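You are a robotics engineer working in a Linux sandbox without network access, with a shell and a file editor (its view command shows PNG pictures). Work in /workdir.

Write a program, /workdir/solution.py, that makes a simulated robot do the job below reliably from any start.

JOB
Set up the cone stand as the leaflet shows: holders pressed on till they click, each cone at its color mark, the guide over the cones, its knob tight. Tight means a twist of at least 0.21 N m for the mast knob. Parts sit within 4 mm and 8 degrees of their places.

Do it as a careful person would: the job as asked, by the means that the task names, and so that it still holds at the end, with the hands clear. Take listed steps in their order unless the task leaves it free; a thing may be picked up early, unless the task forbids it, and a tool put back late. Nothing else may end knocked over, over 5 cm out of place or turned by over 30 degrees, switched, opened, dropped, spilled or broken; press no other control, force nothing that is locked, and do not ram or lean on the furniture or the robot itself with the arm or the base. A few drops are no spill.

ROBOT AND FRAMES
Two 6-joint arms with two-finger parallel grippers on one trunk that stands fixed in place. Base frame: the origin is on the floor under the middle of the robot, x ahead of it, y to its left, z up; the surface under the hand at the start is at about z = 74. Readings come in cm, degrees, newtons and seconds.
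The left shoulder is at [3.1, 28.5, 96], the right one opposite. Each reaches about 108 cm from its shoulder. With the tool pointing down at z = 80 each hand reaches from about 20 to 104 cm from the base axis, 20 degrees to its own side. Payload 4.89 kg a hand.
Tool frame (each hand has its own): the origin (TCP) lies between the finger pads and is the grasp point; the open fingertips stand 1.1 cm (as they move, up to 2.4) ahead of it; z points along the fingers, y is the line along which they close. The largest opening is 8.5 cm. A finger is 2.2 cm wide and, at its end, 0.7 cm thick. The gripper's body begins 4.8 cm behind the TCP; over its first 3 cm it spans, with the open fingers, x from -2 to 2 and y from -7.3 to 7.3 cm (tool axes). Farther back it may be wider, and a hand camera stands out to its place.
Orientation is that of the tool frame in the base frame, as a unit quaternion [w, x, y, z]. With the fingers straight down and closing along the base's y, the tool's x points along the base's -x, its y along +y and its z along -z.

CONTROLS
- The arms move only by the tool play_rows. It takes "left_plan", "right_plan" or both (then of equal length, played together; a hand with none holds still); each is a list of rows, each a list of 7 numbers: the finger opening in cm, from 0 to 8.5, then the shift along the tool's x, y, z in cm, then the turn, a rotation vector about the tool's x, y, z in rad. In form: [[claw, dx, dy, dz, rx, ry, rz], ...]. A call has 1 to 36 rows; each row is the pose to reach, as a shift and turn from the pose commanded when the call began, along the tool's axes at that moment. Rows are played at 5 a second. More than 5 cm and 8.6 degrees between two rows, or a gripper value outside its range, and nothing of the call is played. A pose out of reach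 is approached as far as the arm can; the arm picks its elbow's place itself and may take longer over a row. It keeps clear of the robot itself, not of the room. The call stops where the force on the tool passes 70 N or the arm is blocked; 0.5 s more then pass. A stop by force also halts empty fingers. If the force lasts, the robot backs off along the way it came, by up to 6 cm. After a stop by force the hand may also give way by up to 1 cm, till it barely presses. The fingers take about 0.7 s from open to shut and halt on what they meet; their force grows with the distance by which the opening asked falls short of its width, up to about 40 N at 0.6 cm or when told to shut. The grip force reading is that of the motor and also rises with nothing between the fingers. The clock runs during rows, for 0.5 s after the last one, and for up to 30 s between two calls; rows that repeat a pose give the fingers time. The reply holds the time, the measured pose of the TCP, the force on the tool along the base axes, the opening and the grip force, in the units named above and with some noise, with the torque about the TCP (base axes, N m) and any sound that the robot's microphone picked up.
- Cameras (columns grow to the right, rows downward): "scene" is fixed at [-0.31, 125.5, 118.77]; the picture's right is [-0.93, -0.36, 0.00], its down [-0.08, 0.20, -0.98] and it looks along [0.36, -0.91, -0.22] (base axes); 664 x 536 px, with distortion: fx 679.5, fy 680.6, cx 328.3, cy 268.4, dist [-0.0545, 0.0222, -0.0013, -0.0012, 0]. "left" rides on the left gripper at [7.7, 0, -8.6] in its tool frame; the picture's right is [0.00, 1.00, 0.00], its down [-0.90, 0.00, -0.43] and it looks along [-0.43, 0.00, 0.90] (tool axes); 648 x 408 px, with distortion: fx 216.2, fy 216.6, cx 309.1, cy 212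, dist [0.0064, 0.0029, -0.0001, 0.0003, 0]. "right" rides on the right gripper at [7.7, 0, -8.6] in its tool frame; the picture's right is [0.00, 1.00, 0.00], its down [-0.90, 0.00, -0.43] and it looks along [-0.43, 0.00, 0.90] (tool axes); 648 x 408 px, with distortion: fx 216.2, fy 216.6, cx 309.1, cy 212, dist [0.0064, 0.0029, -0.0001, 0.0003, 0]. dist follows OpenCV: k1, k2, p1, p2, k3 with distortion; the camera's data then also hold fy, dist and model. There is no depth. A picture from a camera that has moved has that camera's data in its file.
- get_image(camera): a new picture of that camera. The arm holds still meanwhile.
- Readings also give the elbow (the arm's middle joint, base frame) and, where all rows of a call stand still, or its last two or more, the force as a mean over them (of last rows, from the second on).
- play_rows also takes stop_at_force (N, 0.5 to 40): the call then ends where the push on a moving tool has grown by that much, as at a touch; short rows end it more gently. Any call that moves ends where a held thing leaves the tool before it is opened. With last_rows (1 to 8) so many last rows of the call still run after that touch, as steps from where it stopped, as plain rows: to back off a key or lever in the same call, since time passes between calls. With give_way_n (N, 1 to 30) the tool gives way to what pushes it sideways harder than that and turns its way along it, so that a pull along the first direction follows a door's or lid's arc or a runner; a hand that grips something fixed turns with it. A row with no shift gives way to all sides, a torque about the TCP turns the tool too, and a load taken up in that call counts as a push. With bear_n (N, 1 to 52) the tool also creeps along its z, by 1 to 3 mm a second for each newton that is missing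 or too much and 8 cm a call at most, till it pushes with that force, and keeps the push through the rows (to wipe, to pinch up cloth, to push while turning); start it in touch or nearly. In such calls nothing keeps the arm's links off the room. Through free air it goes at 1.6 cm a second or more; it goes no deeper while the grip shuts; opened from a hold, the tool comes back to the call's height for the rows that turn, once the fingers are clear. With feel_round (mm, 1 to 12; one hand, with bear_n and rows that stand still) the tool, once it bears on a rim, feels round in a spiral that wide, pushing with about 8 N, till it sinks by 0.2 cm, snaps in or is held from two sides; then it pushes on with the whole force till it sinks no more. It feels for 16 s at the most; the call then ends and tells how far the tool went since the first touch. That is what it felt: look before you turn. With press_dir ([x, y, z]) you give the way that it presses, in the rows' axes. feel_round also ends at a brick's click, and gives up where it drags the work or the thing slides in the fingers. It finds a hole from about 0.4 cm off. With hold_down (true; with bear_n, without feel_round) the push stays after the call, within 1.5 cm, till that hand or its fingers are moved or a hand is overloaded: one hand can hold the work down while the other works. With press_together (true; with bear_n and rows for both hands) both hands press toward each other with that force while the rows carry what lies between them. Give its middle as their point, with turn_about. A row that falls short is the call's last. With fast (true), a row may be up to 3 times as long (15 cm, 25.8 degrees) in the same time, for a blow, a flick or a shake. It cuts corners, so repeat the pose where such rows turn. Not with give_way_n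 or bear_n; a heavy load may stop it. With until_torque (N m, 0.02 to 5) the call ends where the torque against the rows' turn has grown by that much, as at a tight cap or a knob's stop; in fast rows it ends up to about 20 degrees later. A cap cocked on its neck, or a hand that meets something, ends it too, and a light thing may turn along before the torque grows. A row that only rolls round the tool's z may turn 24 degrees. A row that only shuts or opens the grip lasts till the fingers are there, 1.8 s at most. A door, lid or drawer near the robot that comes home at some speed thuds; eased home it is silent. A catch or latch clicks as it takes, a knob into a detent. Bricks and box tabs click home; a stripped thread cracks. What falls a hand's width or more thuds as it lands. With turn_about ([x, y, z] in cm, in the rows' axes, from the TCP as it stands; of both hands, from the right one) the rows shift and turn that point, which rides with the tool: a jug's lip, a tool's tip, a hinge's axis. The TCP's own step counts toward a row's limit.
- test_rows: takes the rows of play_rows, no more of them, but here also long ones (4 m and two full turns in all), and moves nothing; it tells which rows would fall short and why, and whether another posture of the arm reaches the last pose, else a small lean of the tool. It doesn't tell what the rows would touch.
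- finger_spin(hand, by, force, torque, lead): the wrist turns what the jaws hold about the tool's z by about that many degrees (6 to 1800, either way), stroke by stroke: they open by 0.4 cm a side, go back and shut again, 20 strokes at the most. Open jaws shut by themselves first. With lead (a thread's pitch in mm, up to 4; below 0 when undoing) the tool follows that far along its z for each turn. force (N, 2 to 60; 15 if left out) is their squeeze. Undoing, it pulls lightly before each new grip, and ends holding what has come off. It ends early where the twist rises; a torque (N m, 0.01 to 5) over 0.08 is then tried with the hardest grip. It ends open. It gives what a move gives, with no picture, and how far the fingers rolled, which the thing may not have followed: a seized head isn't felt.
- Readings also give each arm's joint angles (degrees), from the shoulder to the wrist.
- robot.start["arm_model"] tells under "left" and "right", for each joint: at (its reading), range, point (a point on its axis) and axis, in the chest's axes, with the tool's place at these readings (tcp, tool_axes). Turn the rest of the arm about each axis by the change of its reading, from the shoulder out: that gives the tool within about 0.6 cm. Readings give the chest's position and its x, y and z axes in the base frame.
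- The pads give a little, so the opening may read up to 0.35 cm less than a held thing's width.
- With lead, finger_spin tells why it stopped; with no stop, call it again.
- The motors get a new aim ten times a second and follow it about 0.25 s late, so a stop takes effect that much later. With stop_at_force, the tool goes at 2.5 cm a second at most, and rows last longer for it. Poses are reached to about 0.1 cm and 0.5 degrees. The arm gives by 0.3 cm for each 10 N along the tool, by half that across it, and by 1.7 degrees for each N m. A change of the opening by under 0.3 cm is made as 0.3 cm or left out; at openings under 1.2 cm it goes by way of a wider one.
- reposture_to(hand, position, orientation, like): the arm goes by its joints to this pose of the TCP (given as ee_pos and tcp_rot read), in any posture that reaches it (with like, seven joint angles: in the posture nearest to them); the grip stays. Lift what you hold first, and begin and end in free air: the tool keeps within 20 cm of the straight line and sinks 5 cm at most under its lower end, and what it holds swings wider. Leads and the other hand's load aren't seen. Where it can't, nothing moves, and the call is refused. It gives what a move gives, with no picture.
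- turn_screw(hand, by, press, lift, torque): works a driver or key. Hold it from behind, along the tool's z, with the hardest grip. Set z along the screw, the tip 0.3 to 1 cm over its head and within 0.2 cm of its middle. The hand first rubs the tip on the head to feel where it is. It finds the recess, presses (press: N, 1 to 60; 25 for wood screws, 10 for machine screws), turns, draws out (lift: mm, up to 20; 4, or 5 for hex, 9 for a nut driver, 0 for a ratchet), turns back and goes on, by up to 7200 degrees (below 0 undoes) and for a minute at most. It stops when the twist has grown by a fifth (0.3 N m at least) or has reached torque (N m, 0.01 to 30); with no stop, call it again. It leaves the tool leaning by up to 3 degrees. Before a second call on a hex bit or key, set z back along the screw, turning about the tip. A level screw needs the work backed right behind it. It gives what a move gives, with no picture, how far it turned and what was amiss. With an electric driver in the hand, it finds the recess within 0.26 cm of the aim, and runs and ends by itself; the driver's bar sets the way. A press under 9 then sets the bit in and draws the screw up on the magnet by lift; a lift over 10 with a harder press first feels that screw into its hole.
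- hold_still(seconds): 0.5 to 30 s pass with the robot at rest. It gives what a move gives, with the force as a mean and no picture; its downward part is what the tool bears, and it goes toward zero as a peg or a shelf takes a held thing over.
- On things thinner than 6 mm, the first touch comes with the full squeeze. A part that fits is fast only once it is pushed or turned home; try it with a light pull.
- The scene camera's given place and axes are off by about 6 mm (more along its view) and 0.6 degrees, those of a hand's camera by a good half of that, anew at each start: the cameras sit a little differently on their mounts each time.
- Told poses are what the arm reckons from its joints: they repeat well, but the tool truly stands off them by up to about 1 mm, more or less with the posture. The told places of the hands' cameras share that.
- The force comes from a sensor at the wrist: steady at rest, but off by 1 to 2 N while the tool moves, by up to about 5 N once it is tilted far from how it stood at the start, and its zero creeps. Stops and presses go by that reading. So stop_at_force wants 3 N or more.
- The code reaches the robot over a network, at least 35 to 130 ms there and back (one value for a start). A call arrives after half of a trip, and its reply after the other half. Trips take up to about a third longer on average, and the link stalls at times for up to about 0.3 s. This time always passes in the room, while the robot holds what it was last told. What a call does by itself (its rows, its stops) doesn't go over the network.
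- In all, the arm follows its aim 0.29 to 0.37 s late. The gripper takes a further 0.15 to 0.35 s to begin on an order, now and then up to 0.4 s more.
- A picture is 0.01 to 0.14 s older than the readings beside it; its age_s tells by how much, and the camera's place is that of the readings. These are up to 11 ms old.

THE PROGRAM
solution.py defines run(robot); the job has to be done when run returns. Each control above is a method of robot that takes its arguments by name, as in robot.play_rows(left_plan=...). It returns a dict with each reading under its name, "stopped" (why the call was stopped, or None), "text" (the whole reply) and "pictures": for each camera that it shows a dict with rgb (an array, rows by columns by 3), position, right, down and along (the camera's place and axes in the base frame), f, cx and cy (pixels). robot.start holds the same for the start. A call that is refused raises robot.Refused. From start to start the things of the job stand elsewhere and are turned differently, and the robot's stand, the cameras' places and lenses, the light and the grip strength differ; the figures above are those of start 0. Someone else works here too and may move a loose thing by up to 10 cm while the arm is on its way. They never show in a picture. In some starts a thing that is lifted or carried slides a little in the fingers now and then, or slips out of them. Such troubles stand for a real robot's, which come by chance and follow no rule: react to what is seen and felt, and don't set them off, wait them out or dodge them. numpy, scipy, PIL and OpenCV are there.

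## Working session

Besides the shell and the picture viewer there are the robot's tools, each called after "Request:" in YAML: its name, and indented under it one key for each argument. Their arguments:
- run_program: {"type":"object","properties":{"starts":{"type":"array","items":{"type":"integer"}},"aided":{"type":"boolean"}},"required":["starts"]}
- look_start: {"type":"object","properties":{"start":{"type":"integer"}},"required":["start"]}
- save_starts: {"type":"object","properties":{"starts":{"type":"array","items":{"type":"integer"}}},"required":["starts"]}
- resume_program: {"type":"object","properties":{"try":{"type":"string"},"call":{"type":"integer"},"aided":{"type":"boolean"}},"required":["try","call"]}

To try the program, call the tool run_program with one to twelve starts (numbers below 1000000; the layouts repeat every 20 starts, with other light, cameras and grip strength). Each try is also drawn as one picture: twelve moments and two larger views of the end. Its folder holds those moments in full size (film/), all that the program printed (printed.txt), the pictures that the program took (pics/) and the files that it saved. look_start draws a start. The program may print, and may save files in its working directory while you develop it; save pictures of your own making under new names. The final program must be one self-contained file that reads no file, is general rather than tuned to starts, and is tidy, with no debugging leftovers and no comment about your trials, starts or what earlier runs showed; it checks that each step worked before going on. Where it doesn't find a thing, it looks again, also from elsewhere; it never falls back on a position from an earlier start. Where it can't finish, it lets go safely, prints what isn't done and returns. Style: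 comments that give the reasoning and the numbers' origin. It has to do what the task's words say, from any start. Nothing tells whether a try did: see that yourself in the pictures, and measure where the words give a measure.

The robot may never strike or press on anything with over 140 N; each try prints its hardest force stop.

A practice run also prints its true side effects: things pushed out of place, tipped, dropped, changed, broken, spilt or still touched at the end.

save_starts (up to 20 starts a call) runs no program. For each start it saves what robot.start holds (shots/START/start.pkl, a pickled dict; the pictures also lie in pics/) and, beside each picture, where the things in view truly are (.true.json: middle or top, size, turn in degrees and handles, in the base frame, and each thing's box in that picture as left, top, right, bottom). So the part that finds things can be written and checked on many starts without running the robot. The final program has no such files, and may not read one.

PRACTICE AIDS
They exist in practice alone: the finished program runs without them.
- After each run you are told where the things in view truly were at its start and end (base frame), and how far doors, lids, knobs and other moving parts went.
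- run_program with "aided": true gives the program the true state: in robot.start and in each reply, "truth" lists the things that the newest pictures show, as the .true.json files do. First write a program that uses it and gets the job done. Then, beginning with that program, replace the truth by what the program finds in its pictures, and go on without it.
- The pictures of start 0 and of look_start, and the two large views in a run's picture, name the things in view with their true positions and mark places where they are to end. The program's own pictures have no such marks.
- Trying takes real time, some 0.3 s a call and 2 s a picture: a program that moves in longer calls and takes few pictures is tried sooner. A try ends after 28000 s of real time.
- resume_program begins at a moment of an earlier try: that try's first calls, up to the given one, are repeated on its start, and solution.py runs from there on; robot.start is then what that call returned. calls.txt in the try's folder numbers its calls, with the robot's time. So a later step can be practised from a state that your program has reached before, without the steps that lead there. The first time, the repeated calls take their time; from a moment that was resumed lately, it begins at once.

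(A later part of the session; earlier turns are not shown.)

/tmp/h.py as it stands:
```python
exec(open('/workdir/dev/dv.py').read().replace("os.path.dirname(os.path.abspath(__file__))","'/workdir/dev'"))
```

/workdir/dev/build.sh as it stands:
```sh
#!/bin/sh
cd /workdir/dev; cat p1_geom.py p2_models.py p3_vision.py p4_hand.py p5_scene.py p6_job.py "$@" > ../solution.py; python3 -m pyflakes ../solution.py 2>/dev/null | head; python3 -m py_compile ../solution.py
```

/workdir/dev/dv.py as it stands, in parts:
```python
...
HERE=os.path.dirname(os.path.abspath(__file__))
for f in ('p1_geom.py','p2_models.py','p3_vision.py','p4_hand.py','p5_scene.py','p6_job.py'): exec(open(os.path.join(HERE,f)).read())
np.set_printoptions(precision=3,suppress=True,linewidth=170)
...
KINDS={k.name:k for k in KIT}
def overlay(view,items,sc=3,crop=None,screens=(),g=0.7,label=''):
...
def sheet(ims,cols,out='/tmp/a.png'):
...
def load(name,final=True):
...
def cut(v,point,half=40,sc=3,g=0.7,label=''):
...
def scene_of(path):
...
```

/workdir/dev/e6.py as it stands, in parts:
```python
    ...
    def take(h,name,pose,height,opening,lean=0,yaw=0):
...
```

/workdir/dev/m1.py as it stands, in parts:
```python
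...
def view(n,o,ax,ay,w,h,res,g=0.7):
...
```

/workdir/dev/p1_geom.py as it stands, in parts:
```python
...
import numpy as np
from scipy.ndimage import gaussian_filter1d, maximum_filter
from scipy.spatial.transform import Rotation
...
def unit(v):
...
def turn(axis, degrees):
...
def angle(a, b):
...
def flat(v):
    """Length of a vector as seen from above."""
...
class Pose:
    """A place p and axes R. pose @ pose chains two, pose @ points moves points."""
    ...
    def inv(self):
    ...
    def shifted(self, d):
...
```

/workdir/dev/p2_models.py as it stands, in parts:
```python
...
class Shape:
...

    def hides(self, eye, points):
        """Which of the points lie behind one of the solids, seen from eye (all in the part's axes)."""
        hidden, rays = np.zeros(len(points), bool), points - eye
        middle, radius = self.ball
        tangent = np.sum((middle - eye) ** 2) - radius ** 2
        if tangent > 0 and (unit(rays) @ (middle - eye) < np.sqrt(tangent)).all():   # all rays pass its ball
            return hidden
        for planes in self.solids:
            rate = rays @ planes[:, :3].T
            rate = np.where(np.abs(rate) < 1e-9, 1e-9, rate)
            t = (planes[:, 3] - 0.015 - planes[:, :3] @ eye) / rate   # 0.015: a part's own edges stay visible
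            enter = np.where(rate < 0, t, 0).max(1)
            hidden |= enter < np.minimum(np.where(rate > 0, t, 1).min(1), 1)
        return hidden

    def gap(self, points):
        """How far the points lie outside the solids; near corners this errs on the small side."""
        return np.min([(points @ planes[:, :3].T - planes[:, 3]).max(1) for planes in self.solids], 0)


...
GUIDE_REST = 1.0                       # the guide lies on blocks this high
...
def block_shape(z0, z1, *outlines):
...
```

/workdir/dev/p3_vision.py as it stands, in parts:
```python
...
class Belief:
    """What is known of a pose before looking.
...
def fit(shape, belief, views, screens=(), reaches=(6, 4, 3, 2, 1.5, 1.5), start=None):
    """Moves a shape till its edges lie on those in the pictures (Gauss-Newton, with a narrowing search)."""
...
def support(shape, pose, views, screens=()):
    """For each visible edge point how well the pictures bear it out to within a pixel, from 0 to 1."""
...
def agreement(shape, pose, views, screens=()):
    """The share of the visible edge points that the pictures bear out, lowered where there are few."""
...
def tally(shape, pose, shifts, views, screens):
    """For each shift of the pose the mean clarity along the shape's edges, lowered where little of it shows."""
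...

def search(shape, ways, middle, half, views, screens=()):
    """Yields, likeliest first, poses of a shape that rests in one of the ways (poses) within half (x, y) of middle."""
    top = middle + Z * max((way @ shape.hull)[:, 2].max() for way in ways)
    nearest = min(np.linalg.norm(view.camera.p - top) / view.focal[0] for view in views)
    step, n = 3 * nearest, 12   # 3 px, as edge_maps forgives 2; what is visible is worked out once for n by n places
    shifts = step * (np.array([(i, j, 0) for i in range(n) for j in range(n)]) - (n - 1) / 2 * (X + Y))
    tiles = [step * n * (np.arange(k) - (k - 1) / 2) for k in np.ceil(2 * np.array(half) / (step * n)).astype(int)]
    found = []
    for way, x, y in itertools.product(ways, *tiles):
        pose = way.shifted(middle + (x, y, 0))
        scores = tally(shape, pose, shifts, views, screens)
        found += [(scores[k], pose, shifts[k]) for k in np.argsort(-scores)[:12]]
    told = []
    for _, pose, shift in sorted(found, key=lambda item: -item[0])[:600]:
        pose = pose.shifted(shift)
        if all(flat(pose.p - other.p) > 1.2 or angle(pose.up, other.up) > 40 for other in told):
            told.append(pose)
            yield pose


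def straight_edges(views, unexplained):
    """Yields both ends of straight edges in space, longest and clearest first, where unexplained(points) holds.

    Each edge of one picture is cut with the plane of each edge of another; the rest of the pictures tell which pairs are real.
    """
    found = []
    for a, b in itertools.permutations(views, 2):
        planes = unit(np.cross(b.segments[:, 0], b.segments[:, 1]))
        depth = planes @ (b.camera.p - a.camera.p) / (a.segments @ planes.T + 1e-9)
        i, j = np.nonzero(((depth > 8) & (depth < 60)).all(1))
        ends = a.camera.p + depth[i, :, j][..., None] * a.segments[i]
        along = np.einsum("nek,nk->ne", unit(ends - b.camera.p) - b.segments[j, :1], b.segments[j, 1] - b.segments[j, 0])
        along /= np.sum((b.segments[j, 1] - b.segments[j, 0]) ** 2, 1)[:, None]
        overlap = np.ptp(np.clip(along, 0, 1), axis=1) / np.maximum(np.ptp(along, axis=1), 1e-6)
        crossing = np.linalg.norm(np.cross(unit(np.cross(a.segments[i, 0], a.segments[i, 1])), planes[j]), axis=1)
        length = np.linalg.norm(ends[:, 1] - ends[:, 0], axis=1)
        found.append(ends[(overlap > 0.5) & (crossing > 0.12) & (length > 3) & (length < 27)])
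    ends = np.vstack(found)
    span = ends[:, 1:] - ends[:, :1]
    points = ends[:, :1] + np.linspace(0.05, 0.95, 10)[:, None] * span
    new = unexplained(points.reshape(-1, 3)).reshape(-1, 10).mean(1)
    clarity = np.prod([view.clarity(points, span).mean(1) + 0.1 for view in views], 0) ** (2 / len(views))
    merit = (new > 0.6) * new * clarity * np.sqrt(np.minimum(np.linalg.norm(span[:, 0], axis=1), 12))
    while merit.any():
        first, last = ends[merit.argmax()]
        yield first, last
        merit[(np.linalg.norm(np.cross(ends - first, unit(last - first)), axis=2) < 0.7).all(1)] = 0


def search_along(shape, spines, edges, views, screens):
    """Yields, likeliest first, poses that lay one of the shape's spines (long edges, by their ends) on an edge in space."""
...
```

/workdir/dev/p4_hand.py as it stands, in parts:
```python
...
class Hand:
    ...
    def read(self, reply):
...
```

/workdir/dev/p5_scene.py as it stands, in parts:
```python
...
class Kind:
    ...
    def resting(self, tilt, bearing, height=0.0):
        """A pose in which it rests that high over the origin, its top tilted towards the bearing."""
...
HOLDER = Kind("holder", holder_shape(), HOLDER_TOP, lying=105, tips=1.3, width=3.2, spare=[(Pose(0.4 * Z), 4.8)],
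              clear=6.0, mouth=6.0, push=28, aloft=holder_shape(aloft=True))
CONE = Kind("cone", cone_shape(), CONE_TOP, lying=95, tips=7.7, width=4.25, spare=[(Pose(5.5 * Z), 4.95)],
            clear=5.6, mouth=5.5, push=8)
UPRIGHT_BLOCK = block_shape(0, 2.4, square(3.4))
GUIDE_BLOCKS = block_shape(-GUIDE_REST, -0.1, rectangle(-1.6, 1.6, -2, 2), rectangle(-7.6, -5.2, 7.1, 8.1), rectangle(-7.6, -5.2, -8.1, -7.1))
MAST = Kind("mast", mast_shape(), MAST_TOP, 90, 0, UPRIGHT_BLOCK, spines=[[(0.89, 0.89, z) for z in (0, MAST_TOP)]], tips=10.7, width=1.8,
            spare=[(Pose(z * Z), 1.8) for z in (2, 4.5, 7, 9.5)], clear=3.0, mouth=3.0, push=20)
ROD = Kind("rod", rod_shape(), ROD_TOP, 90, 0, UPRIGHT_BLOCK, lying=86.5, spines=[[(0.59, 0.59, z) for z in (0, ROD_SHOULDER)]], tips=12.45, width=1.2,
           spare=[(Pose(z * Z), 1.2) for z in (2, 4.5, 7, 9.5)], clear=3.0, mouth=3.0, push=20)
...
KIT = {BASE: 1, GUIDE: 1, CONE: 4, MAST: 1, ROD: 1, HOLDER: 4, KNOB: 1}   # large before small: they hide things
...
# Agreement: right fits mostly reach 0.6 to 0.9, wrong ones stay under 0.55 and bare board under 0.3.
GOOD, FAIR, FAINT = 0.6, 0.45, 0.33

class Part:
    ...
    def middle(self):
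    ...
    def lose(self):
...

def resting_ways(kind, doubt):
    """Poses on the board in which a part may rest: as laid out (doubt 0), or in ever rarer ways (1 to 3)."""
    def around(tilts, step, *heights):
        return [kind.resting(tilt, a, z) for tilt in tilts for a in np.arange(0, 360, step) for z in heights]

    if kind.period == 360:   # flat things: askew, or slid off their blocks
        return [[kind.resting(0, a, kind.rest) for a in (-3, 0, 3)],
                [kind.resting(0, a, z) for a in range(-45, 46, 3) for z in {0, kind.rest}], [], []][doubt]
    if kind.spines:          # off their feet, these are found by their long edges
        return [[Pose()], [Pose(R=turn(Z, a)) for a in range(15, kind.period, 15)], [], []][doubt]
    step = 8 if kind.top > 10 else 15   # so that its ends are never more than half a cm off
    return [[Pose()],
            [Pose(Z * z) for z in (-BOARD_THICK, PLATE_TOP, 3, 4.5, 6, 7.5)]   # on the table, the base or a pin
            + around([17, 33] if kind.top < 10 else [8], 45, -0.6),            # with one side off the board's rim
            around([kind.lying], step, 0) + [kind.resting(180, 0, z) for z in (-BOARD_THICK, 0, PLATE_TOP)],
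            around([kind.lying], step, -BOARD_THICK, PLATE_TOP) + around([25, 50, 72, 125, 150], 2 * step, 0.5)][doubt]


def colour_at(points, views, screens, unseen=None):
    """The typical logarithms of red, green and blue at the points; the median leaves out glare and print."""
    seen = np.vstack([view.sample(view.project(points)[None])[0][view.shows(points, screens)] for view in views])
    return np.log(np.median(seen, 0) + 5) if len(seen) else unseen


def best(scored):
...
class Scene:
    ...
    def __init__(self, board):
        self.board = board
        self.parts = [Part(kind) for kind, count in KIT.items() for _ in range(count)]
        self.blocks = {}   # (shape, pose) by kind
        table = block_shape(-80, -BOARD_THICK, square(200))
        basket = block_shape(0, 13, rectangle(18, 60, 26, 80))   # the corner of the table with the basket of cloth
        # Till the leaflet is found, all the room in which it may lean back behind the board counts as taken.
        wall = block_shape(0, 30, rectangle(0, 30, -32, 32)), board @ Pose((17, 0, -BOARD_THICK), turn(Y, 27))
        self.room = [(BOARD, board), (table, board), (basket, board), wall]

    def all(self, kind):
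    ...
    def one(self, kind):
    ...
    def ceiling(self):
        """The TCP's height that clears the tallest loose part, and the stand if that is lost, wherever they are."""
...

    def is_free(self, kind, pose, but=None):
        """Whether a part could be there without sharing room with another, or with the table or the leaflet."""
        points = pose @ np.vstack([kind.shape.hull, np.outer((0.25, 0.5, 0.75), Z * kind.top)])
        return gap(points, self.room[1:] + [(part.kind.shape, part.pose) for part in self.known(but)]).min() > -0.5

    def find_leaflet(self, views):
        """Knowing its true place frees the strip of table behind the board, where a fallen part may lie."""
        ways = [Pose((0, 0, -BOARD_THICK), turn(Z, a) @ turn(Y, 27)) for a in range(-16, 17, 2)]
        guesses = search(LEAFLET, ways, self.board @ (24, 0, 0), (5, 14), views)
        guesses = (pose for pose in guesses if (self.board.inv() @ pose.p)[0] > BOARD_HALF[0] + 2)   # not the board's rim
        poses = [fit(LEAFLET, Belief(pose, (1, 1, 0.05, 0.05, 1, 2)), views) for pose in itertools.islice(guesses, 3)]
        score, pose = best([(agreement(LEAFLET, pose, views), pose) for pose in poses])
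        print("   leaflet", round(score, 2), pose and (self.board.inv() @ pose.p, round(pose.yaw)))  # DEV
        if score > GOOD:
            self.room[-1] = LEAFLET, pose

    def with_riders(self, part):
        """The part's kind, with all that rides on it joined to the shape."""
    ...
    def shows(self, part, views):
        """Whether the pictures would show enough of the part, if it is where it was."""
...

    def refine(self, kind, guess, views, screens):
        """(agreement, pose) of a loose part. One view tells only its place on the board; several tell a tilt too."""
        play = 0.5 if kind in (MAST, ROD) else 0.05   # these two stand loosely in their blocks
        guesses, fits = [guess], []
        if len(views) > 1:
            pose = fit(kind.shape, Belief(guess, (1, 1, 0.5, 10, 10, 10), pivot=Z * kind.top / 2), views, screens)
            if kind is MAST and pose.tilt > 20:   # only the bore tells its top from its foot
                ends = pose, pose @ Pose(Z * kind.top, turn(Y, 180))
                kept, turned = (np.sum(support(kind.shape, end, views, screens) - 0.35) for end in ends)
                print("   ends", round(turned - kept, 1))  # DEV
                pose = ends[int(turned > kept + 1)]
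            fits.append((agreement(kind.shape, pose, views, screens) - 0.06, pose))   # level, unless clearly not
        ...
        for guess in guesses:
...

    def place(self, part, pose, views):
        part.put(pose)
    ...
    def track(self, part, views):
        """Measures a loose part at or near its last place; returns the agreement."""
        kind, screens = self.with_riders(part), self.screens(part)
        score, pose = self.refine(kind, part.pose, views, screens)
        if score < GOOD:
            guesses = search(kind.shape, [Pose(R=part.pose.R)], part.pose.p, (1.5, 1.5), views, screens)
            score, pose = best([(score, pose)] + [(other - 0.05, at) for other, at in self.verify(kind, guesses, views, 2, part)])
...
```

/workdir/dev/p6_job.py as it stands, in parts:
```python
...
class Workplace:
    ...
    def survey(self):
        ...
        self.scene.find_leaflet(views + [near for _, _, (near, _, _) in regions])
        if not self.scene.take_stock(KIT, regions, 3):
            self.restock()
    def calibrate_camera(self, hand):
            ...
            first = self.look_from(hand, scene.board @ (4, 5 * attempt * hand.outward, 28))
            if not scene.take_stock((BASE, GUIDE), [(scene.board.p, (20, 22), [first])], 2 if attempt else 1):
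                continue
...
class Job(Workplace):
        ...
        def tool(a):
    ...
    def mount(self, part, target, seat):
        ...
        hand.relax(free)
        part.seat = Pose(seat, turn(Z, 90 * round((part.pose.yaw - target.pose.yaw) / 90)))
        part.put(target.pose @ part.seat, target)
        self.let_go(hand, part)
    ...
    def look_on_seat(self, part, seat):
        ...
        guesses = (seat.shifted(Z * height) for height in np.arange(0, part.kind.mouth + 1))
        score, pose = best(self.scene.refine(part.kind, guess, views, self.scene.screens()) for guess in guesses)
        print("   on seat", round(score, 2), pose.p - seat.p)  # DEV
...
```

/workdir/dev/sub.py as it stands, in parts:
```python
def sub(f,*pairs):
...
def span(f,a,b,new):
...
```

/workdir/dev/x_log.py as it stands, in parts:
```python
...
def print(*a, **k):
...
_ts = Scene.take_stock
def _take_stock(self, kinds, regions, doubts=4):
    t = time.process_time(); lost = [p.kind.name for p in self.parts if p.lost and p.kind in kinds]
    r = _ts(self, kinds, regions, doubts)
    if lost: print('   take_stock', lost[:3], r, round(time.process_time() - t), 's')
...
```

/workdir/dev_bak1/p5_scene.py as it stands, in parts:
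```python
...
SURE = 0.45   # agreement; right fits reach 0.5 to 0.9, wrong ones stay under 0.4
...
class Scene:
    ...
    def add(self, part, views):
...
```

```bash
cd /workdir; rm -rf dev_bak3; cp -r dev dev_bak3; cd dev; cat > /tmp/e1.py <<'EOF'
import sys; sys.path.insert(0,'/workdir/dev')
from sub import *
sub('p6_job.py', '''        part.seat = Pose(seat, turn(Z, 90 * round((part.pose.yaw - target.pose.yaw) / 90)))
''', '''        part.seat = Pose(seat)   # whichever way round a square part went in, it looks the same
''')
span('p2_models.py', '    def hides(self, eye, points):', '    def gap(self, points):', '''    def entry(self, starts, rays):
        """After what share of its length each ray enters a solid, 1 if it doesn't (all in the part's axes)."""
        first = np.ones(len(rays))
        for planes in self.solids:
            rate = rays @ planes[:, :3].T
            rate = np.where(np.abs(rate) < 1e-9, 1e-9, rate)
            t = (planes[:, 3] - 0.015 - starts @ planes[:, :3].T) / rate   # 0.015: a part's own edges stay visible
            enter = np.where(rate < 0, t, 0).max(1)
            first = np.where(enter < np.minimum(np.where(rate > 0, t, 1).min(1), first), enter, first)
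        return first

    def hides(self, eye, points):
        """Which of the points lie behind one of the solids, seen from eye (all in the part's axes)."""
        rays, (middle, radius) = points - eye, self.ball
        tangent = np.sum((middle - eye) ** 2) - radius ** 2
        if tangent > 0 and (unit(rays) @ (middle - eye) < np.sqrt(tangent)).all():   # all rays pass its ball
            return np.zeros(len(points), bool)
        return self.entry(eye, rays) < 1

''')
span('p3_vision.py', 'def search(shape, ways', 'def straight_edges', '''def search(shape, ways, middle, half, views, screens=(), settle=None):
    """Yields, likeliest first, poses of a shape that rests in one of the ways (poses) within half (x, y) of middle.

    settle(way, places) may give the height that it takes at each place, or nan where it wouldn't stay.
    """
    top = middle + Z * max((way @ shape.hull)[:, 2].max() for way in ways)
    step = 3 * min(np.linalg.norm(view.camera.p - top) / view.focal[0] for view in views)   # edge_maps forgives 2 px
    n = 12   # what is visible is worked out once for a tile of n by n places
    nx, ny = np.ceil(2 * np.array(half) / (step * n)).astype(int)
    cells = np.moveaxis(np.mgrid[:nx * n, :ny * n, :1], 0, -1).reshape(nx, n, ny, n, 3).swapaxes(1, 2).reshape(-1, n * n, 3)
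    tiles, found = middle + step * (cells - cells.mean((0, 1))), []
    for way in ways:
        if settle:
            tiles[..., 2] = settle(way, tiles)
        for places in tiles:
            places = places[~np.isnan(places[:, 2])]
            if len(places):
                typical = np.median(places, 0)
                scores = tally(shape, way.shifted(typical), places - typical, views, screens)
                found += [(scores[k], way, places[k]) for k in np.argsort(-scores)[:12]]
    told = []
    for _, way, place in sorted(found, key=lambda item: -item[0])[:600]:
        pose = way.shifted(place)
        if all(flat(pose.p - other.p) > 1.2 or angle(pose.up, other.up) > 40 for other in told):
            told.append(pose)
            yield pose


''')
sub('p1_geom.py','from scipy.ndimage import gaussian_filter1d, maximum_filter','from scipy.ndimage import gaussian_filter1d, minimum_filter')
span('p5_scene.py','def resting_ways(kind, doubt):','def colour_at','''def resting_ways(kind, doubt):
    """Poses in which a part may rest: as laid out (doubt 0), or in ever rarer ways (1 and 2)."""
    if kind.period == 360:   # flat things: askew, or slid off their blocks
        return [[kind.resting(0, a, kind.rest) for a in (-3, 0, 3)],
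                [kind.resting(0, a, z) for a in range(-45, 46, 3) for z in {0, kind.rest}], []][doubt]
    if kind.period:          # off their feet, these are found by their long edges
        return [Pose(R=turn(Z, a)) for a in range(0, kind.period, 30)]
    step = 9 if kind.top > 10 else 15   # so that its ends are never more than half a cm off
    propped = [*np.arange(kind.lying - step, 4, -step), *np.arange(kind.lying + step, 176, step)]
    tilts = [[0], [kind.lying, 180], propped][doubt]
    return [kind.resting(tilt, a) for tilt in tilts for a in (range(0, 360, step) if tilt % 180 else [0])]


''')
sub('p5_scene.py','''GOOD, FAIR, FAINT = 0.6, 0.45, 0.33''','''SURE, GOOD, FAIR, FAINT = 0.75, 0.6, 0.45, 0.33''',
'''        self.blocks = {}   # (shape, pose) by kind
''','''        self.blocks = {}   # (shape, pose) by kind
        self.mirages = []  # (kind, place) where a closer look didn't bear out what had been seen
''')
span('p5_scene.py','    def is_free(self','    def find_leaflet','''    def solids(self, kind, but=None):
        """All that a part of that kind can rest on; the mast and the rod go into their blocks."""
        own = self.blocks.get(kind) if kind in (MAST, ROD) else None
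        return [thing for thing in self.room + self.screens(but) if thing is not own]

    def ground(self, points, kind, but=None):
        """The height of what lies under the points, looking down from below the mounted guide."""
        starts, rays = np.c_[points[:, :2], np.full(len(points), self.board.p[2] + 20)], np.tile(-30 * Z, (len(points), 1))
        shares = [shape.entry(pose.inv() @ starts, rays @ pose.R) for shape, pose in self.solids(kind, but)]
        return starts[:, 2] - 30 * np.min(shares, 0) + 0.015

    def settler(self, kind, middle, half):
        """A function that lowers a part onto what lies round the middle; for use with search."""
        cell, corner = 0.25, middle[:2] - half - 12
        cells = np.moveaxis(np.mgrid[:2 * (half[0] + 12) / cell, :2 * (half[1] + 12) / cell], 0, -1)
        heights = self.ground(corner + cell * cells.reshape(-1, 2), kind).reshape(cells.shape[:2])
        heights = minimum_filter(heights, 3)   # so that a part which lies against another isn't lifted onto it

        def index(xy):
            return np.round(xy[..., :2] / cell).astype(int) @ (heights.shape[1], 1)

        def settle(way, places):
            centre = way @ (0, 0, kind.top / 2)
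            axis = np.cross(Z, way.up) if way.tilt % 180 > 1 else Y
            rocked = [(way @ kind.shape.hull - centre) @ turn(axis, a).T + centre for a in (0, -8, 8)]
            lower = (points[points[:, 2] < centre[2] + 1] for points in rocked)
            z = [(heights.take(index(places - (*corner, 0))[..., None] + index(points), mode="clip") - points[:, 2]).max(-1)
                 for points in lower]
            return np.where(z[0] < np.minimum(z[1], z[2]) + 0.03, z[0], np.nan)   # rocking it must not let it sink
        return settle

    def could_rest(self, kind, pose, but=None):
        """Whether a part would touch something there, and share room with nothing."""
        others = self.solids(kind, but)
        touches = gap(pose @ kind.shape.hull, others).min() < 0.6 + kind.rest
        points = pose @ np.vstack([kind.shape.hull, np.outer((0.25, 0.5, 0.75), Z * kind.top)])
        hollow = HOLDER.shape if kind is CONE else None   # a cone may have dropped over a holder
        return touches and gap(points, [thing for thing in others if thing[0] is not hollow]).min() > -0.5

''')
span('p5_scene.py','    def refine(self','    def place(self','''    def refine(self, kind, guess, views, but=None):
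        """(agreement, pose) of a loose part. One view tells only its place on the board; several tell a tilt too."""
        play = 0.5 if kind in (MAST, ROD) else 0.05   # these two stand loosely in their blocks
        screens, guesses, fits = self.screens(but), [guess], []
        if len(views) > 1:
            pose = fit(kind.shape, Belief(guess, (1, 1, 0.5, 10, 10, 10), pivot=Z * kind.top / 2), views, screens)
            if kind is MAST and pose.tilt > 20:   # only the bore tells its top from its foot
                ends = pose, pose @ Pose(Z * kind.top, turn(Y, 180))
                kept, turned = (np.sum(support(kind.shape, end, views, screens) - 0.35) for end in ends)
                print("   ends", round(turned - kept, 1))  # DEV
                pose = ends[int(turned > kept + 1)]
            fits.append((agreement(kind.shape, pose, views, screens) - 0.06, pose))   # level, unless clearly not
            heights = self.ground(pose @ kind.shape.hull[kind.shape.hull[:, 2] == 0], kind, but)
            height = heights[np.abs(heights - pose.p[2]).argmin()]
            guesses = [Pose((*pose.p[:2], height), turn(Z, pose.yaw))] if pose.tilt < 40 and abs(height - pose.p[2]) < 2 else []
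        for guess in guesses:
            pose = fit(kind.shape, Belief(guess, (1, 1, 0.02, play, play, 4)), views, screens)
            fits.append((agreement(kind.shape, pose, views, screens), pose))
        return best(fits)

    def verify(self, kind, guesses, views, count, but=None):
        """(agreement, pose) of those of the first few guesses that look like a part of that kind and could rest so."""
        guesses = (pose for pose in guesses if self.could_rest(kind, pose, but))
        found = [self.refine(kind, guess, views, but) for guess in itertools.islice(guesses, count)]
        return [(score - 0.2 * sum(kind is seen and flat(pose.p - place) < 1.5 for seen, place in self.mirages), pose)
                for score, pose in found if score > FAINT and self.could_rest(kind, pose, but)]

    def guesses(self, kind, doubt, middle, half, views):
        """Poses within half of the middle in which a part may have come to rest, likeliest first."""
        def unexplained(points):
            near = (np.abs(points - middle)[:, :2] < np.add(half, 8)).all(1) & (points[:, 2] < self.ceiling())
            return near & (gap(points, self.room + self.screens()) > 0.35)

        if kind.spines and doubt and len(views) > 1:
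            edges = itertools.islice(straight_edges(views, unexplained), *((0, 12) if doubt == 1 else (12, 40)))
            return search_along(kind.shape, kind.spines, edges, views, self.screens())
        ways = [Pose(R=self.board.R) @ way for way in resting_ways(kind, doubt)]
        settle = self.settler(kind, middle, half) if kind.period < 360 else None
        return search(kind.shape, ways, np.append(middle[:2], self.board.p[2]), half, views, self.screens(), settle) if ways else ()

    def take_stock(self, kinds, regions, doubts=3, enough=SURE):
        """Looks for the lost parts of these kinds; a region is (middle, half, views). Tells whether all were found.

        A fit that doesn't agree enough is accepted only after the rarer ways of resting have given no better one.
        """
        found = {kind: [] for kind in kinds}
        for doubt, kind in itertools.product(range(doubts + 1), kinds):
            lost = [part for part in self.all(kind) if part.lost]
            for region in regions if lost and doubt < doubts else ():
                whole, views = self.with_riders(lost[0]), region[2]
                poses = self.verify(whole, self.guesses(whole, doubt, *region), views, 2 * len(lost) + 3 + 4 * doubt)
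                found[kind] += [(score, pose, views) for score, pose in poses]
            for score, pose, views in sorted(found[kind], key=lambda item: -item[0]):
                if lost and score > (enough if doubt < doubts else FAIR) and self.could_rest(kind, pose):
                    print("   stock", kind.name, doubt, round(score, 2), pose.p, round(pose.yaw), round(pose.tilt), np.round([item[0] for item in found[kind]], 2), views[-1].no)  # DEV
                    self.place(lost.pop(), pose, views)
        return not any(part.lost for part in self.parts if part.kind in kinds)

''')
sub('p5_scene.py','''        kind, screens = self.with_riders(part), self.screens(part)
        score, pose = self.refine(kind, part.pose, views, screens)
        if score < GOOD:
            guesses = search(kind.shape, [Pose(R=part.pose.R)], part.pose.p, (1.5, 1.5), views, screens)''','''        kind = self.with_riders(part)
        score, pose = self.refine(kind, part.pose, views, part)
        if score < GOOD:
            guesses = search(kind.shape, [Pose(R=part.pose.R)], part.pose.p, (1.5, 1.5), views, self.screens(part))''',
'''GUIDE_BLOCKS = block_shape(-GUIDE_REST, -0.1,''','''GUIDE_BLOCKS = block_shape(-GUIDE_REST, 0,''')
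sub('p6_job.py','''take_stock(KIT, regions, 3)''','''take_stock(KIT, regions, 2, GOOD)''',
'''[first])], 2 if attempt else 1):''','''[first])], 2 if attempt else 1, GOOD):''',
'''self.scene.refine(part.kind, guess, views, self.scene.screens())''','''self.scene.refine(part.kind, guess, views)''')
sub('x_log.py','def _take_stock(self, kinds, regions, doubts=4):','def _take_stock(self, kinds, regions, *a):','_ts(self, kinds, regions, doubts)','_ts(self, kinds, regions, *a)')
EOF
python3 /tmp/e1.py; for s in 0 15 16 17 18 19; do echo == $s; grep -nE "^Trouble|stock|SNAP free|GAVE|DONE" ../runs/026_start$s/dev.txt | awk 'NR>16' | cut -c1-150 | grep -v take_stock | head -50; done
```

```text
== 0
20:   stock knob 0 0.88 [ 48.59  -11.95   74.893] 0 0 [0.41 0.88 0.48] 19
29:Trouble with the holder: DROPPED at [ 55. -11.  82.].
30:SNAP free_hands  call 83 cpu 31
35:   stock holder 0 0.8 [ 55.685 -13.154  74.895] 0 0 [0.8] 26
151:Trouble with the cone: DROPPED at [43. 32. 97.].
152:SNAP free_hands  call 297 cpu 42
153:   stock cone 0 0.93 [45.039 36.269 74.894] 0 0 [0.93 0.39 0.37 0.44] 75
177:Trouble with the mast: DROPPED at [67. -2. 93.].
178:SNAP free_hands  call 350 cpu 47
189:   stock mast 2 0.81 [75.874  7.3   74.98 ] -117 86 [0.52 0.35 0.52 0.49 0.48 0.51 0.41 0.37 0.36 0.36 0.37 0.81 0.55 0.81 0.81 0.55 0.4  0.42 0.3
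224:Trouble with the rod: DROPPED at [ 67.   3. 107.].
225:SNAP free_hands  call 444 cpu 66
228:   stock rod 3 0.77 [67.298  1.748 76.682] -179 15 [0.34 0.5  0.46 0.49 0.4  0.34 0.37 0.39 0.39 0.47 0.46 0.45 0.48 0.4  0.42 0.77 0.45 0.43 0.44
237:Trouble with the rod: the fingers shut to 1.8 cm, not to 1.2.
238:SNAP free_hands  call 483 cpu 88
248:Trouble with the rod: the fingers shut to 1.8 cm, not to 1.2.
249:SNAP free_hands  call 511 cpu 90
259:Trouble with the rod: the fingers shut to 1.8 cm, not to 1.2.
260:SNAP free_hands  call 539 cpu 93
270:Trouble with the rod: the fingers shut to 1.8 cm, not to 1.2.
271:SNAP free_hands  call 567 cpu 96
281:Trouble with the rod: the fingers shut to 1.8 cm, not to 1.2.
282:SNAP free_hands  call 596 cpu 99
292:Trouble with the rod: the fingers shut to 1.8 cm, not to 1.2.
293:SNAP free_hands  call 626 cpu 101
303:Trouble with the rod: the fingers shut to 1.8 cm, not to 1.2.
304:GAVE UP the rod couldn't be fitted
305:SNAP free_hands  call 654 cpu 104
== 15
20:   stock knob 0 0.88 [ 69.351 -13.01   74.909] 1 0 [0.88 0.53] 19
44:Trouble with the holder: DROPPED at [ 65. -14.  82.].
45:SNAP free_hands  call 111 cpu 33
47:   stock holder 0 0.91 [ 65.586 -14.199  74.924] 1 0 [0.91] 32
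48:   stock knob 0 0.8 [ 76.596 -18.173  74.904] 1 0 [0.8] 32
103:Trouble with the cone: stopped in row 6 (left hand): the held thing left the tool.
104:SNAP free_hands  call 223 cpu 41
106:   stock cone 0 0.9 [77.567 46.511 74.914] 1 0 [0.9] 57
146:Trouble with the cone: DROPPED at [59. 15. 90.].
147:SNAP free_hands  call 300 cpu 46
149:   stock cone 3 0.62 [47.647  1.782 86.241] -64 155 [0.39 0.34 0.44 0.62] 76
155:Trouble with the cone: it isn't where it was.
156:SNAP free_hands  call 324 cpu 276
157:   stock cone 1 0.62 [58.579 14.972 77.235] 1 1 [0.62] 82
196:Trouble with the mast: DROPPED at [82.  2. 94.].
197:SNAP free_hands  call 404 cpu 303
200:   stock mast 0 0.67 [82.289 -2.239 74.904] -2 0 [0.67 0.45 0.54 0.4  0.41] 104
214:Trouble with the mast: it went past its seat.
215:SNAP free_hands  call 449 cpu 310
241:Trouble with the rod: DROPPED at [ 82.  -1. 105.].
242:SNAP free_hands  call 516 cpu 315
244:   stock rod 2 0.7 [83.823 -4.879 75.323] -84 51 [0.47 0.42 0.4  0.38 0.39 0.34 0.38 0.7  0.49 0.41 0.34 0.33] 128
269:Trouble with the guide: DROPPED at [62.  7. 99.].
270:SNAP free_hands  call 585 cpu 335
272:   stock guide 2 0.74 [65.164  1.952 76.092] -56 7 [0.35 0.34 0.34 0.33 0.34 0.74 0.74 0.62 0.55 0.74 0.73 0.45] 145
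300:Trouble with the knob: DROPPED at [ 82.  11. 107.].
301:SNAP free_hands  call 659 cpu 402
304:   stock knob 1 0.6 [89.11   1.902 74.836] -179 11 [0.59 0.35 0.6  0.41 0.56 0.49 0.4 ] 166
310:Trouble with the knob: there is no free grip on it.
311:SNAP free_hands  call 693 cpu 417
317:Trouble with the knob: it isn't where it was.
318:SNAP free_hands  call 709 cpu 420
320:   stock knob 0 0.66 [88.854  2.032 74.901] 1 0 [0.66 0.38 0.37] 176
325:Trouble with the knob: it isn't where it was.
326:SNAP free_hands  call 727 cpu 424
328:   stock knob 0 0.71 [ 82.274 -15.442  75.103] 1 4 [0.66 0.71 0.37] 180
333:Trouble with the knob: it isn't where it was.
334:SNAP free_hands  call 745 cpu 428
335:   stock knob 1 0.62 [ 82.248 -16.616  75.154] 91 24 [0.52 0.48 0.48 0.48 0.5  0.37 0.62 0.46] 184
345:Trouble with the knob: stopped in row 6 (right hand): the held thing left the tool.
346:SNAP free_hands  call 780 cpu 441
347:   stock knob 2 0.68 [88.556  2.64  75.556] -58 90 [0.59 0.42 0.54 0.5  0.35 0.68 0.61 0.39 0.51 0.44 0.4  0.37] 193
353:Trouble with the knob: there is no free grip on it.
354:SNAP free_hands  call 806 cpu 462
357:   stock base 0 0.69 [75.747  8.657 74.915] 0 0 [0.69 0.36] 199
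363:Trouble with the knob: there is no free grip on it.
364:GAVE UP the knob couldn't be fitted
365:SNAP free_hands  call 830 cpu 498
== 16
20:   stock holder 1 0.73 [ 54.65  -23.214  74.617] -180 17 [0.87 0.79 0.79 0.38 0.73] 19
29:Trouble with the holder: DROPPED at [66. -1. 84.].
30:SNAP free_hands  call 85 cpu 74
34:   stock holder 0 0.91 [66.318 -1.862 74.882] 0 0 [0.91] 26
150:Trouble with the cone: DROPPED at [66. 47. 99.].
151:SNAP free_hands  call 313 cpu 87
152:   stock cone 0 0.9 [66.384 47.448 74.858] 0 0 [0.9] 77
176:Trouble with the mast: DROPPED at [82. -0. 94.].
177:SNAP free_hands  call 367 cpu 93
180:   stock mast 0 0.74 [81.82  -5.58  74.878] -3 0 [0.74 0.34 0.39] 93
194:Trouble with the mast: it went past its seat.
195:SNAP free_hands  call 412 cpu 98
220:Trouble with the rod: DROPPED at [ 81.   6. 107.].
221:SNAP free_hands  call 482 cpu 101
224:   stock rod 4 0.47 [ 82.89  -16.126  81.296] -28 90 [0.35 0.45 0.46 0.45 0.47 0.43 0.41 0.45 0.4  0.42 0.34 0.39 0.47 0.41 0.4 ] 121
229:Trouble with the rod: it isn't where it was.
230:SNAP free_hands  call 516 cpu 126
232:   stock rod 4 0.55 [85.259  1.882 75.25 ] 150 89 [0.35 0.5  0.42 0.53 0.38 0.36 0.5  0.47 0.46 0.48 0.55 0.42 0.38 0.44 0.45 0.35 0.39] 127
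238:Trouble with the rod: there is no free grip on it.
239:SNAP free_hands  call 538 cpu 164
246:Trouble with the rod: there is no free grip on it.
247:SNAP free_hands  call 561 cpu 178
254:Trouble with the rod: there is no free grip on it.
255:SNAP free_hands  call 584 cpu 188
262:Trouble with the rod: there is no free grip on it.
263:SNAP free_hands  call 606 cpu 198
270:Trouble with the rod: there is no free grip on it.
271:SNAP free_hands  call 628 cpu 211
278:Trouble with the rod: there is no free grip on it.
279:GAVE UP the rod couldn't be fitted
280:SNAP free_hands  call 650 cpu 225
== 17
20:   stock knob 0 0.91 [54.361 -7.641 74.891] 0 0 [0.54 0.91 0.52 0.51] 19
59:Trouble with the holder: DROPPED at [ 61. -21.  82.].
60:SNAP free_hands  call 144 cpu 33
65:   stock holder 0 0.87 [ 62.192 -21.443  74.893] 0 0 [0.87] 38
136:Trouble with the cone: DROPPED at [64. 33. 97.].
137:SNAP free_hands  call 279 cpu 41
139:   stock cone 0 0.88 [67.176 35.807 74.908] 0 0 [0.88 0.49 0.48 0.53 0.37] 69
178:Trouble with the mast: DROPPED at [73. -4. 93.].
179:SNAP free_hands  call 359 cpu 47
191:   stock mast 2 0.78 [79.222 -6.923 75.237] -131 78 [0.52 0.52 0.49 0.4  0.41 0.39 0.43 0.38 0.45 0.66 0.66 0.66 0.58 0.78 0.48 0.78 0.47 0.45] 88
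202:Trouble with the mast: stopped in row 7 (left hand): the held thing left the tool.
203:SNAP free_hands  call 395 cpu 66
214:   stock mast 2 0.76 [80.736 -6.321 74.878] 136 78 [0.76 0.61 0.61 0.61 0.6  0.61 0.57 0.46 0.55] 97
224:Trouble with the mast: it lies otherwise than it seemed from afar.
225:SNAP free_hands  call 427 cpu 80
238:Trouble with the mast: stopped in row 9 (left hand): the held thing left the tool.
239:SNAP free_hands  call 464 cpu 86
250:   stock mast 2 0.76 [ 76.658 -18.281  75.621] -178 90 [0.34 0.76 0.76 0.76 0.65 0.65 0.6  0.73 0.75 0.45] 113
276:Trouble with the rod: DROPPED at [ 73.  -2. 103.].
277:SNAP free_hands  call 531 cpu 100
279:   stock rod 2 0.65 [77.448 -4.163 75.38 ] -66 79 [0.39 0.34 0.65 0.58 0.51 0.56 0.62 0.53 0.64 0.56 0.5 ] 128
295:Trouble with the rod: stopped in row 10 (left hand): the held thing left the tool.
296:SNAP free_hands  call 597 cpu 126
297:   stock rod 2 0.69 [46.972 36.057 75.519] 179 87 [0.42 0.34 0.41 0.4  0.69 0.68 0.65 0.47 0.51 0.5  0.56 0.41 0.39] 144
332:Trouble with the guide: DROPPED at [ 56.   9. 100.].
333:SNAP free_hands  call 699 cpu 143
335:   stock guide 2 0.7 [57.552 11.338 76.321] 51 7 [0.7  0.56 0.57 0.59 0.43] 164
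363:Trouble with the knob: DROPPED at [ 74.   7. 107.].
364:SNAP free_hands  call 769 cpu 203
367:   stock knob 1 0.83 [73.889  6.886 76.487] 0 0 [0.83 0.34] 184
374:Trouble with the knob: stopped in row 6 (right hand): the force on the tool passed its limit at 93 N (the readings are from after the stop).
375:SNAP free_hands  call 804 cpu 227
383:Trouble with the knob: stopped in row 6 (right hand): the force on the tool passed its limit at 90 N (the readings are from after the stop).
384:SNAP free_hands  call 830 cpu 238
392:Trouble with the knob: stopped in row 6 (right hand): the force on the tool passed its limit at 90 N (the readings are from after the stop).
393:SNAP free_hands  call 855 cpu 246
401:Trouble with the knob: stopped in row 6 (right hand): the force on the tool passed its limit at 94 N (the readings are from after the stop).
402:SNAP free_hands  call 880 cpu 253
410:Trouble with the knob: stopped in row 6 (right hand): the force on the tool passed its limit at 90 N (the readings are from after the stop).
411:SNAP free_hands  call 904 cpu 259
419:Trouble with the knob: stopped in row 6 (right hand): the force on the tool passed its limit at 88 N (the readings are from after the stop).
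420:SNAP free_hands  call 928 cpu 263
428:Trouble with the knob: stopped in row 6 (right hand): the force on the tool passed its limit at 89 N (the readings are from after the stop).
429:GAVE UP the knob couldn't be fitted
430:SNAP free_hands  call 952 cpu 268
== 18
20:   stock knob 1 0.62 [55.152 -8.182 74.655] 180 21 [0.34 0.47 0.52 0.37 0.46 0.4  0.35 0.41 0.42 0.62 0.46 0.43 0.37] 19
44:Trouble with the holder: DROPPED at [62. -2. 84.].
45:SNAP free_hands  call 114 cpu 63
49:   stock holder 0 0.85 [61.834 -4.52  74.917] 0 0 [0.85] 32
134:Trouble with the cone: DROPPED at [70. 11. 93.].
135:SNAP free_hands  call 283 cpu 71
138:   stock cone 2 0.73 [62.108 15.711 77.668] 86 94 [0.34 0.33 0.34 0.34 0.34 0.35 0.37 0.34 0.73 0.46 0.44 0.37 0.44 0.47 0.48 0.4  0.45] 69
184:Trouble with the mast: DROPPED at [82.  9. 94.].
185:SNAP free_hands  call 394 cpu 140
188:   stock mast 0 0.74 [82.288  4.754 74.905] 2 0 [0.74 0.38 0.42 0.43] 98
205:Trouble with the mast: it doesn't go home.
206:SNAP free_hands  call 440 cpu 145
218:   stock mast 2 0.64 [77.41  11.909 92.558] -5 154 [0.38 0.4  0.37 0.39 0.35 0.35 0.45 0.59 0.58 0.38 0.64 0.48 0.51 0.59] 109
227:Trouble with the mast: there is no free grip on it.
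228:SNAP free_hands  call 473 cpu 170
255:   stock mast 3 0.85 [61.979  7.948 86.706] 91 154 [0.41 0.4  0.39 0.39 0.39 0.34 0.45 0.38 0.57 0.54 0.52 0.55 0.48 0.56 0.56 0.85 0.71 0.65 0.64
262:Trouble with the mast: it isn't where it was.
263:SNAP free_hands  call 493 cpu 190
265:   stock mast 0 0.68 [69.432 10.964 74.905] 0 1 [0.67 0.66 0.63 0.68 0.66] 121
270:Trouble with the mast: it isn't where it was.
271:SNAP free_hands  call 507 cpu 194
274:   stock mast 0 0.68 [79.32  12.811 74.905] 0 1 [0.57 0.47 0.68 0.58] 125
279:Trouble with the mast: it isn't where it was.
280:SNAP free_hands  call 521 cpu 197
293:   stock mast 2 0.66 [72.705 12.283 97.076] -16 149 [0.37 0.41 0.39 0.46 0.35 0.38 0.38 0.39 0.55 0.66 0.64 0.58 0.48 0.57 0.42 0.46] 132
302:Trouble with the mast: there is no free grip on it.
303:SNAP free_hands  call 550 cpu 217
310:   stock mast 0 0.8 [64.472 23.983 74.905] 0 1 [0.7  0.8  0.58 0.62 0.65] 138
315:Trouble with the mast: it isn't where it was.
316:GAVE UP the mast couldn't be fitted
317:SNAP free_hands  call 564 cpu 222
== 19
20:   stock knob 0 0.89 [ 68.821 -20.775  74.845] 0 0 [0.44 0.89 0.42 0.54] 19
29:Trouble with the holder: DROPPED at [ 67. -13.  84.].
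30:SNAP free_hands  call 79 cpu 32
36:   stock holder 0 0.85 [ 67.592 -17.206  74.862] 0 0 [0.85 0.34] 26
121:Trouble with the cone: DROPPED at [61. 12. 90.].
122:SNAP free_hands  call 245 cpu 42
126:   stock cone 0 0.87 [61.505 14.913 74.884] 0 0 [0.87 0.35] 63
180:Trouble with the mast: DROPPED at [82. -8. 93.].
181:SNAP free_hands  call 352 cpu 50
193:   stock mast 2 0.62 [84.084 -9.894 89.172] -88 145 [0.33 0.37 0.33 0.42 0.48 0.46 0.62 0.58 0.6  0.48 0.48 0.54] 88
201:Trouble with the mast: it isn't where it was.
202:SNAP free_hands  call 374 cpu 64
204:   stock mast 0 0.86 [105.227 -25.154  74.84 ] -4 2 [0.47 0.86 0.6  0.4 ] 94
209:Trouble with the mast: it isn't where it was.
210:SNAP free_hands  call 388 cpu 67
220:   stock mast 2 0.81 [ 95.948 -11.5    80.601] -91 111 [0.81 0.81 0.81 0.8  0.78 0.41 0.5  0.36 0.48] 98
255:Trouble with the rod: DROPPED at [ 82. -10. 104.].
256:SNAP free_hands  call 481 cpu 80
259:   stock rod 0 0.72 [ 81.991 -13.877  74.85 ] 0 0 [0.72 0.45] 120
284:Trouble with the guide: DROPPED at [65. -1. 86.].
285:SNAP free_hands  call 536 cpu 86
287:   stock guide 0 0.78 [65.977 -1.023 75.847] 1 0 [0.78 0.42 0.42 0.39 0.35] 134
312:Trouble with the knob: DROPPED at [ 59. -13.  99.].
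313:SNAP free_hands  call 594 cpu 95
314:   stock knob 0 0.85 [ 58.737 -12.172  74.838] 0 0 [0.85] 148
400:DONE
```

```bash
cd /workdir; ls runs/026_start16 | head -30; ls runs/026_start16/pics | head -8; ls runs/026_start16/pics | grep -c true; cat runs/026_start16/printed.txt | tail -32; python3 -c "
import json;d=json.load(open('shots/0/pics/000_left.true.json'));print(d.keys());print(d['things'][:3])"
```

```text
calls.txt
dev.txt
film
film.png
log.pkl
pics
printed.txt
snap_100.pkl
snap_128.pkl
snap_166.pkl
snap_194.pkl
snap_221.pkl
snap_247.pkl
snap_273.pkl
snap_299.pkl
snap_313.pkl
snap_325.pkl
snap_350.pkl
snap_367.pkl
snap_393.pkl
snap_412.pkl
snap_438.pkl
snap_463.pkl
snap_482.pkl
snap_505.pkl
snap_516.pkl
snap_527.pkl
snap_538.pkl
snap_550.pkl
snap_561.pkl
000_left.json
000_left.png
000_right.json
000_right.png
000_scene.json
000_scene.png
003_left.json
003_left.png
0
pecks 0 0 0 0 0 0 0 0 0 0 
Trouble with the holder: DROPPED at [66. -1. 84.].
Trouble with the cone: DROPPED at [66. 47. 99.].
Trouble with the mast: DROPPED at [82. -0. 94.].
Trouble with the mast: it went past its seat.
Trouble with the rod: DROPPED at [ 81.   6. 107.].
Trouble with the rod: it isn't where it was.
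Trouble with the rod: there is no free grip on it.
Trouble with the rod: there is no free grip on it.
Trouble with the rod: there is no free grip on it.
Trouble with the rod: there is no free grip on it.
Trouble with the rod: there is no free grip on it.
Trouble with the rod: there is no free grip on it.
GAVE UP the rod couldn't be fitted
dict_keys(['time_s', 'things'])
[{'name': 'cone stand base', 'centre': [62.6, 6.7, 78.7], 'size': [31.0, 13.5, 7.6], 'yaw': -90.0, 'tilt': 0, 'foot_top_z': [74.9, 82.5], 'box': [149, 178, 331, 256]}, {'name': 'thread cone', 'centre': [59.7, 44.8, 80.6], 'size': [5.7, 5.4, 11.4], 'yaw': 145.0, 'tilt': 0, 'foot_top_z': [74.9, 86.3], 'box': [441, 185, 516, 237]}, {'name': 'thread cone', 'centre': [50.7, 28.5, 80.6], 'size': [5.7, 5.4, 11.4], 'yaw': 177.0, 'tilt': 0, 'foot_top_z': [74.9, 86.3], 'box': [355, 130, 409, 177]}]
```

```bash
cd /workdir/dev; cat > t9.py <<'EOF'
# re-run the local search on logged recoveries: run snap lastview
exec(open('dv.py').read())
cases=[a.split(':') for a in sys.argv[1:]]
ims=[]; cache={}
for run,snap,last,name in cases:
    if run not in cache: cache={run:load(run)}
    V=cache[run]; sc=scene_of(f'{run}/snap_{snap}.pkl'); last=int(last); views=V[last-2:last+1]
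    if not any(p.lost for p in sc.parts):
        p=min([p for p in sc.all(KINDS[name]) if not p.carrier] or sc.all(KINDS[name]),key=lambda p:flat(p.middle-views[1].tool.p)); p.lose()
    part=[p for p in sc.parts if p.lost][0]; place=part.middle; t=time.time()
    print('==',run,snap,part.kind.name,place,[v.tag for v in views][0])
    ok=sc.take_stock(KIT,[(place,(16,16),views)]); print('   ',ok,round(time.time()-t),'s')
    for v in views: ims.append(overlay(v,[(part.kind.shape,part.pose)],2,(420,300),sc.screens(part),label=f'{run} {v.no}'))
sheet(ims,3)
EOF
python3 t9.py 026_start15:300:76:cone 026_start15:404:104:mast 026_start15:659:166:knob 026_start15:780:193:knob > /tmp/o1.txt 2>&1; cp /tmp/a.png /tmp/a1.png; cut -c1-220 /tmp/o1.txt
```

```text
== 026_start15 300 cone [58.612 15.162 85.809] look_from<look_round
   stock cone 2 0.76 [58.702 15.087 77.133] 172 0 [0.39 0.36 0.49 0.34 0.38 0.35 0.36 0.33 0.4  0.76 0.34 0.35 0.47 0.45 0.39 0.48 0.36] 76
    True 168 s
== 026_start15 404 mast [82.49   2.292 87.574] look_from<look_round
   stock mast 0 0.82 [82.29  -2.236 76.521] -3 0 [0.82 0.36 0.46 0.37 0.48] 104
    True 4 s
== 026_start15 659 knob [ 82.702  10.927 105.274] look_from<look_round
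   stock knob 3 0.74 [88.536  2.627 75.42 ] -56 89 [0.59 0.35 0.62 0.74 0.48 0.55 0.49 0.53 0.39 0.46 0.61 0.59 0.56 0.57 0.35 0.5  0.35 0.6  0.52 0.43 0.42] 166
    True 39 s
== 026_start15 780 knob [ 82.176 -10.37   87.698] look_from<look_round
   stock knob 3 0.68 [88.566  2.649 75.539] -58 90 [0.6  0.45 0.42 0.68 0.33 0.46 0.62 0.43 0.39 0.51 0.41 0.54 0.61 0.54 0.48 0.41 0.37 0.59 0.37] 193
    True 40 s
```

View /tmp/a1.png

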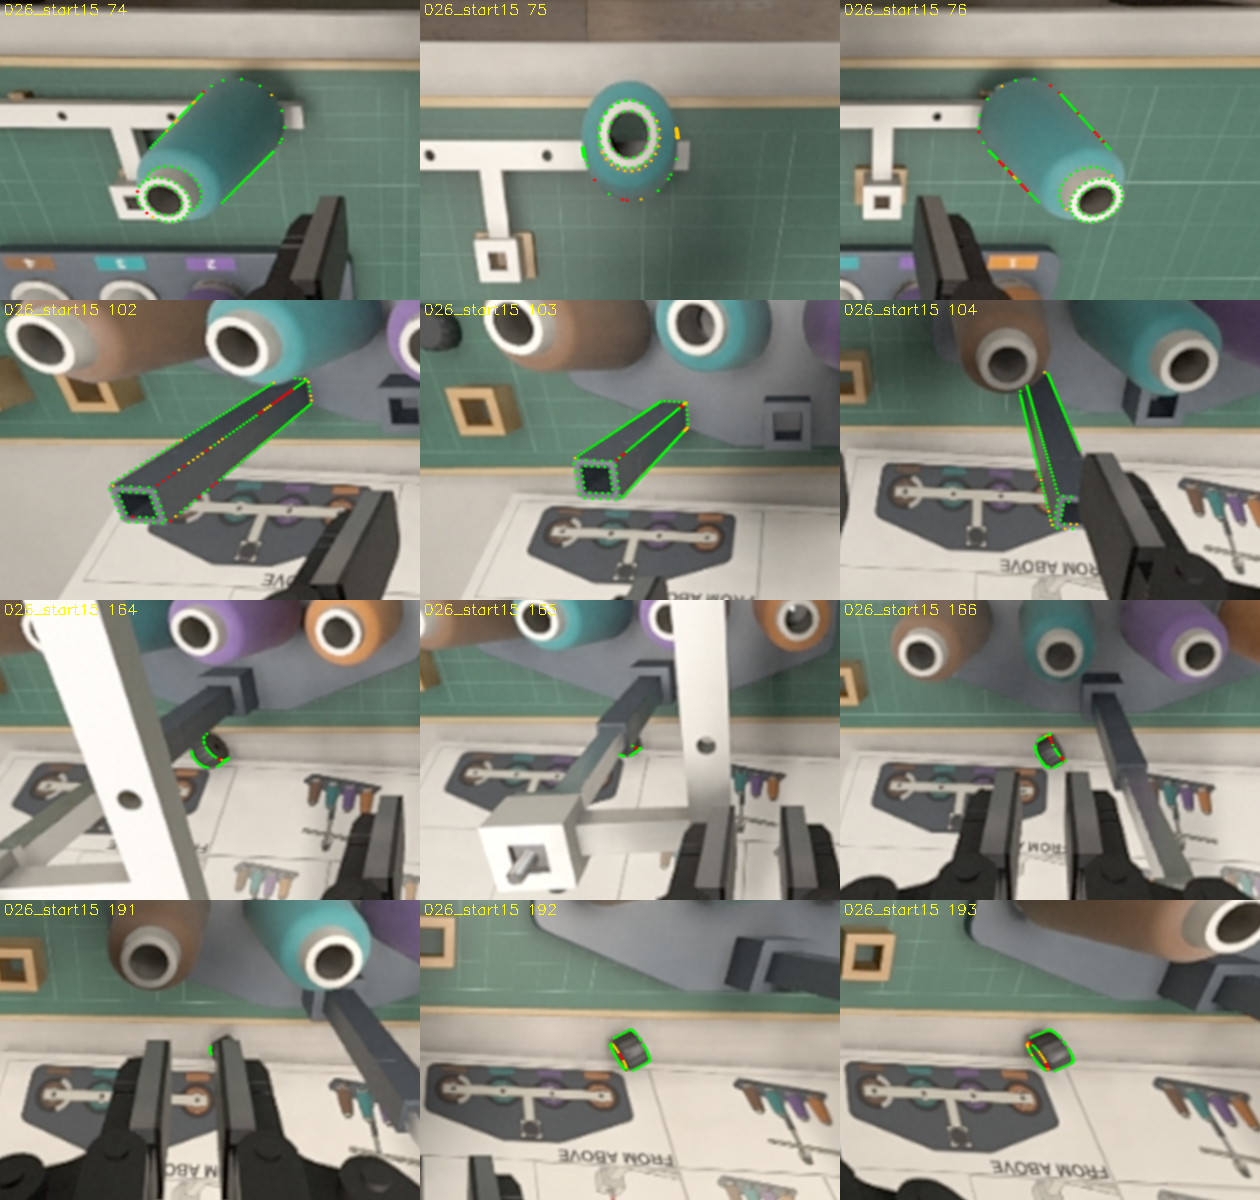

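```bash
cd /workdir/dev; cat > /tmp/v.py <<'EOF'
exec(open('/tmp/h.py').read())
V=load('026_start15'); ims=[]
P=np.array([88.6,2.3,75.5])
for v in V[160:]:
    if v.shows(P[None])[0] and len(ims)<15: ims.append(cut(v,P,25,5,0.6,f'{v.no} d{np.linalg.norm(v.camera.p-P):.0f}'))
V=load('026_start17')
for v in V[86:125]:
    for n,p,h in v.parts:
        if n=='mast' and p.tilt>30 and len(ims)<30: 
            q=p@(0,0,12); ims.append(cut(v,q,42,3,0.55,f'{v.no} d{np.linalg.norm(v.camera.p-q):.0f} {v.tag[-8:]}'))
sheet(ims,6)
EOF
python3 /tmp/v.py
```

```text
(no output)
```

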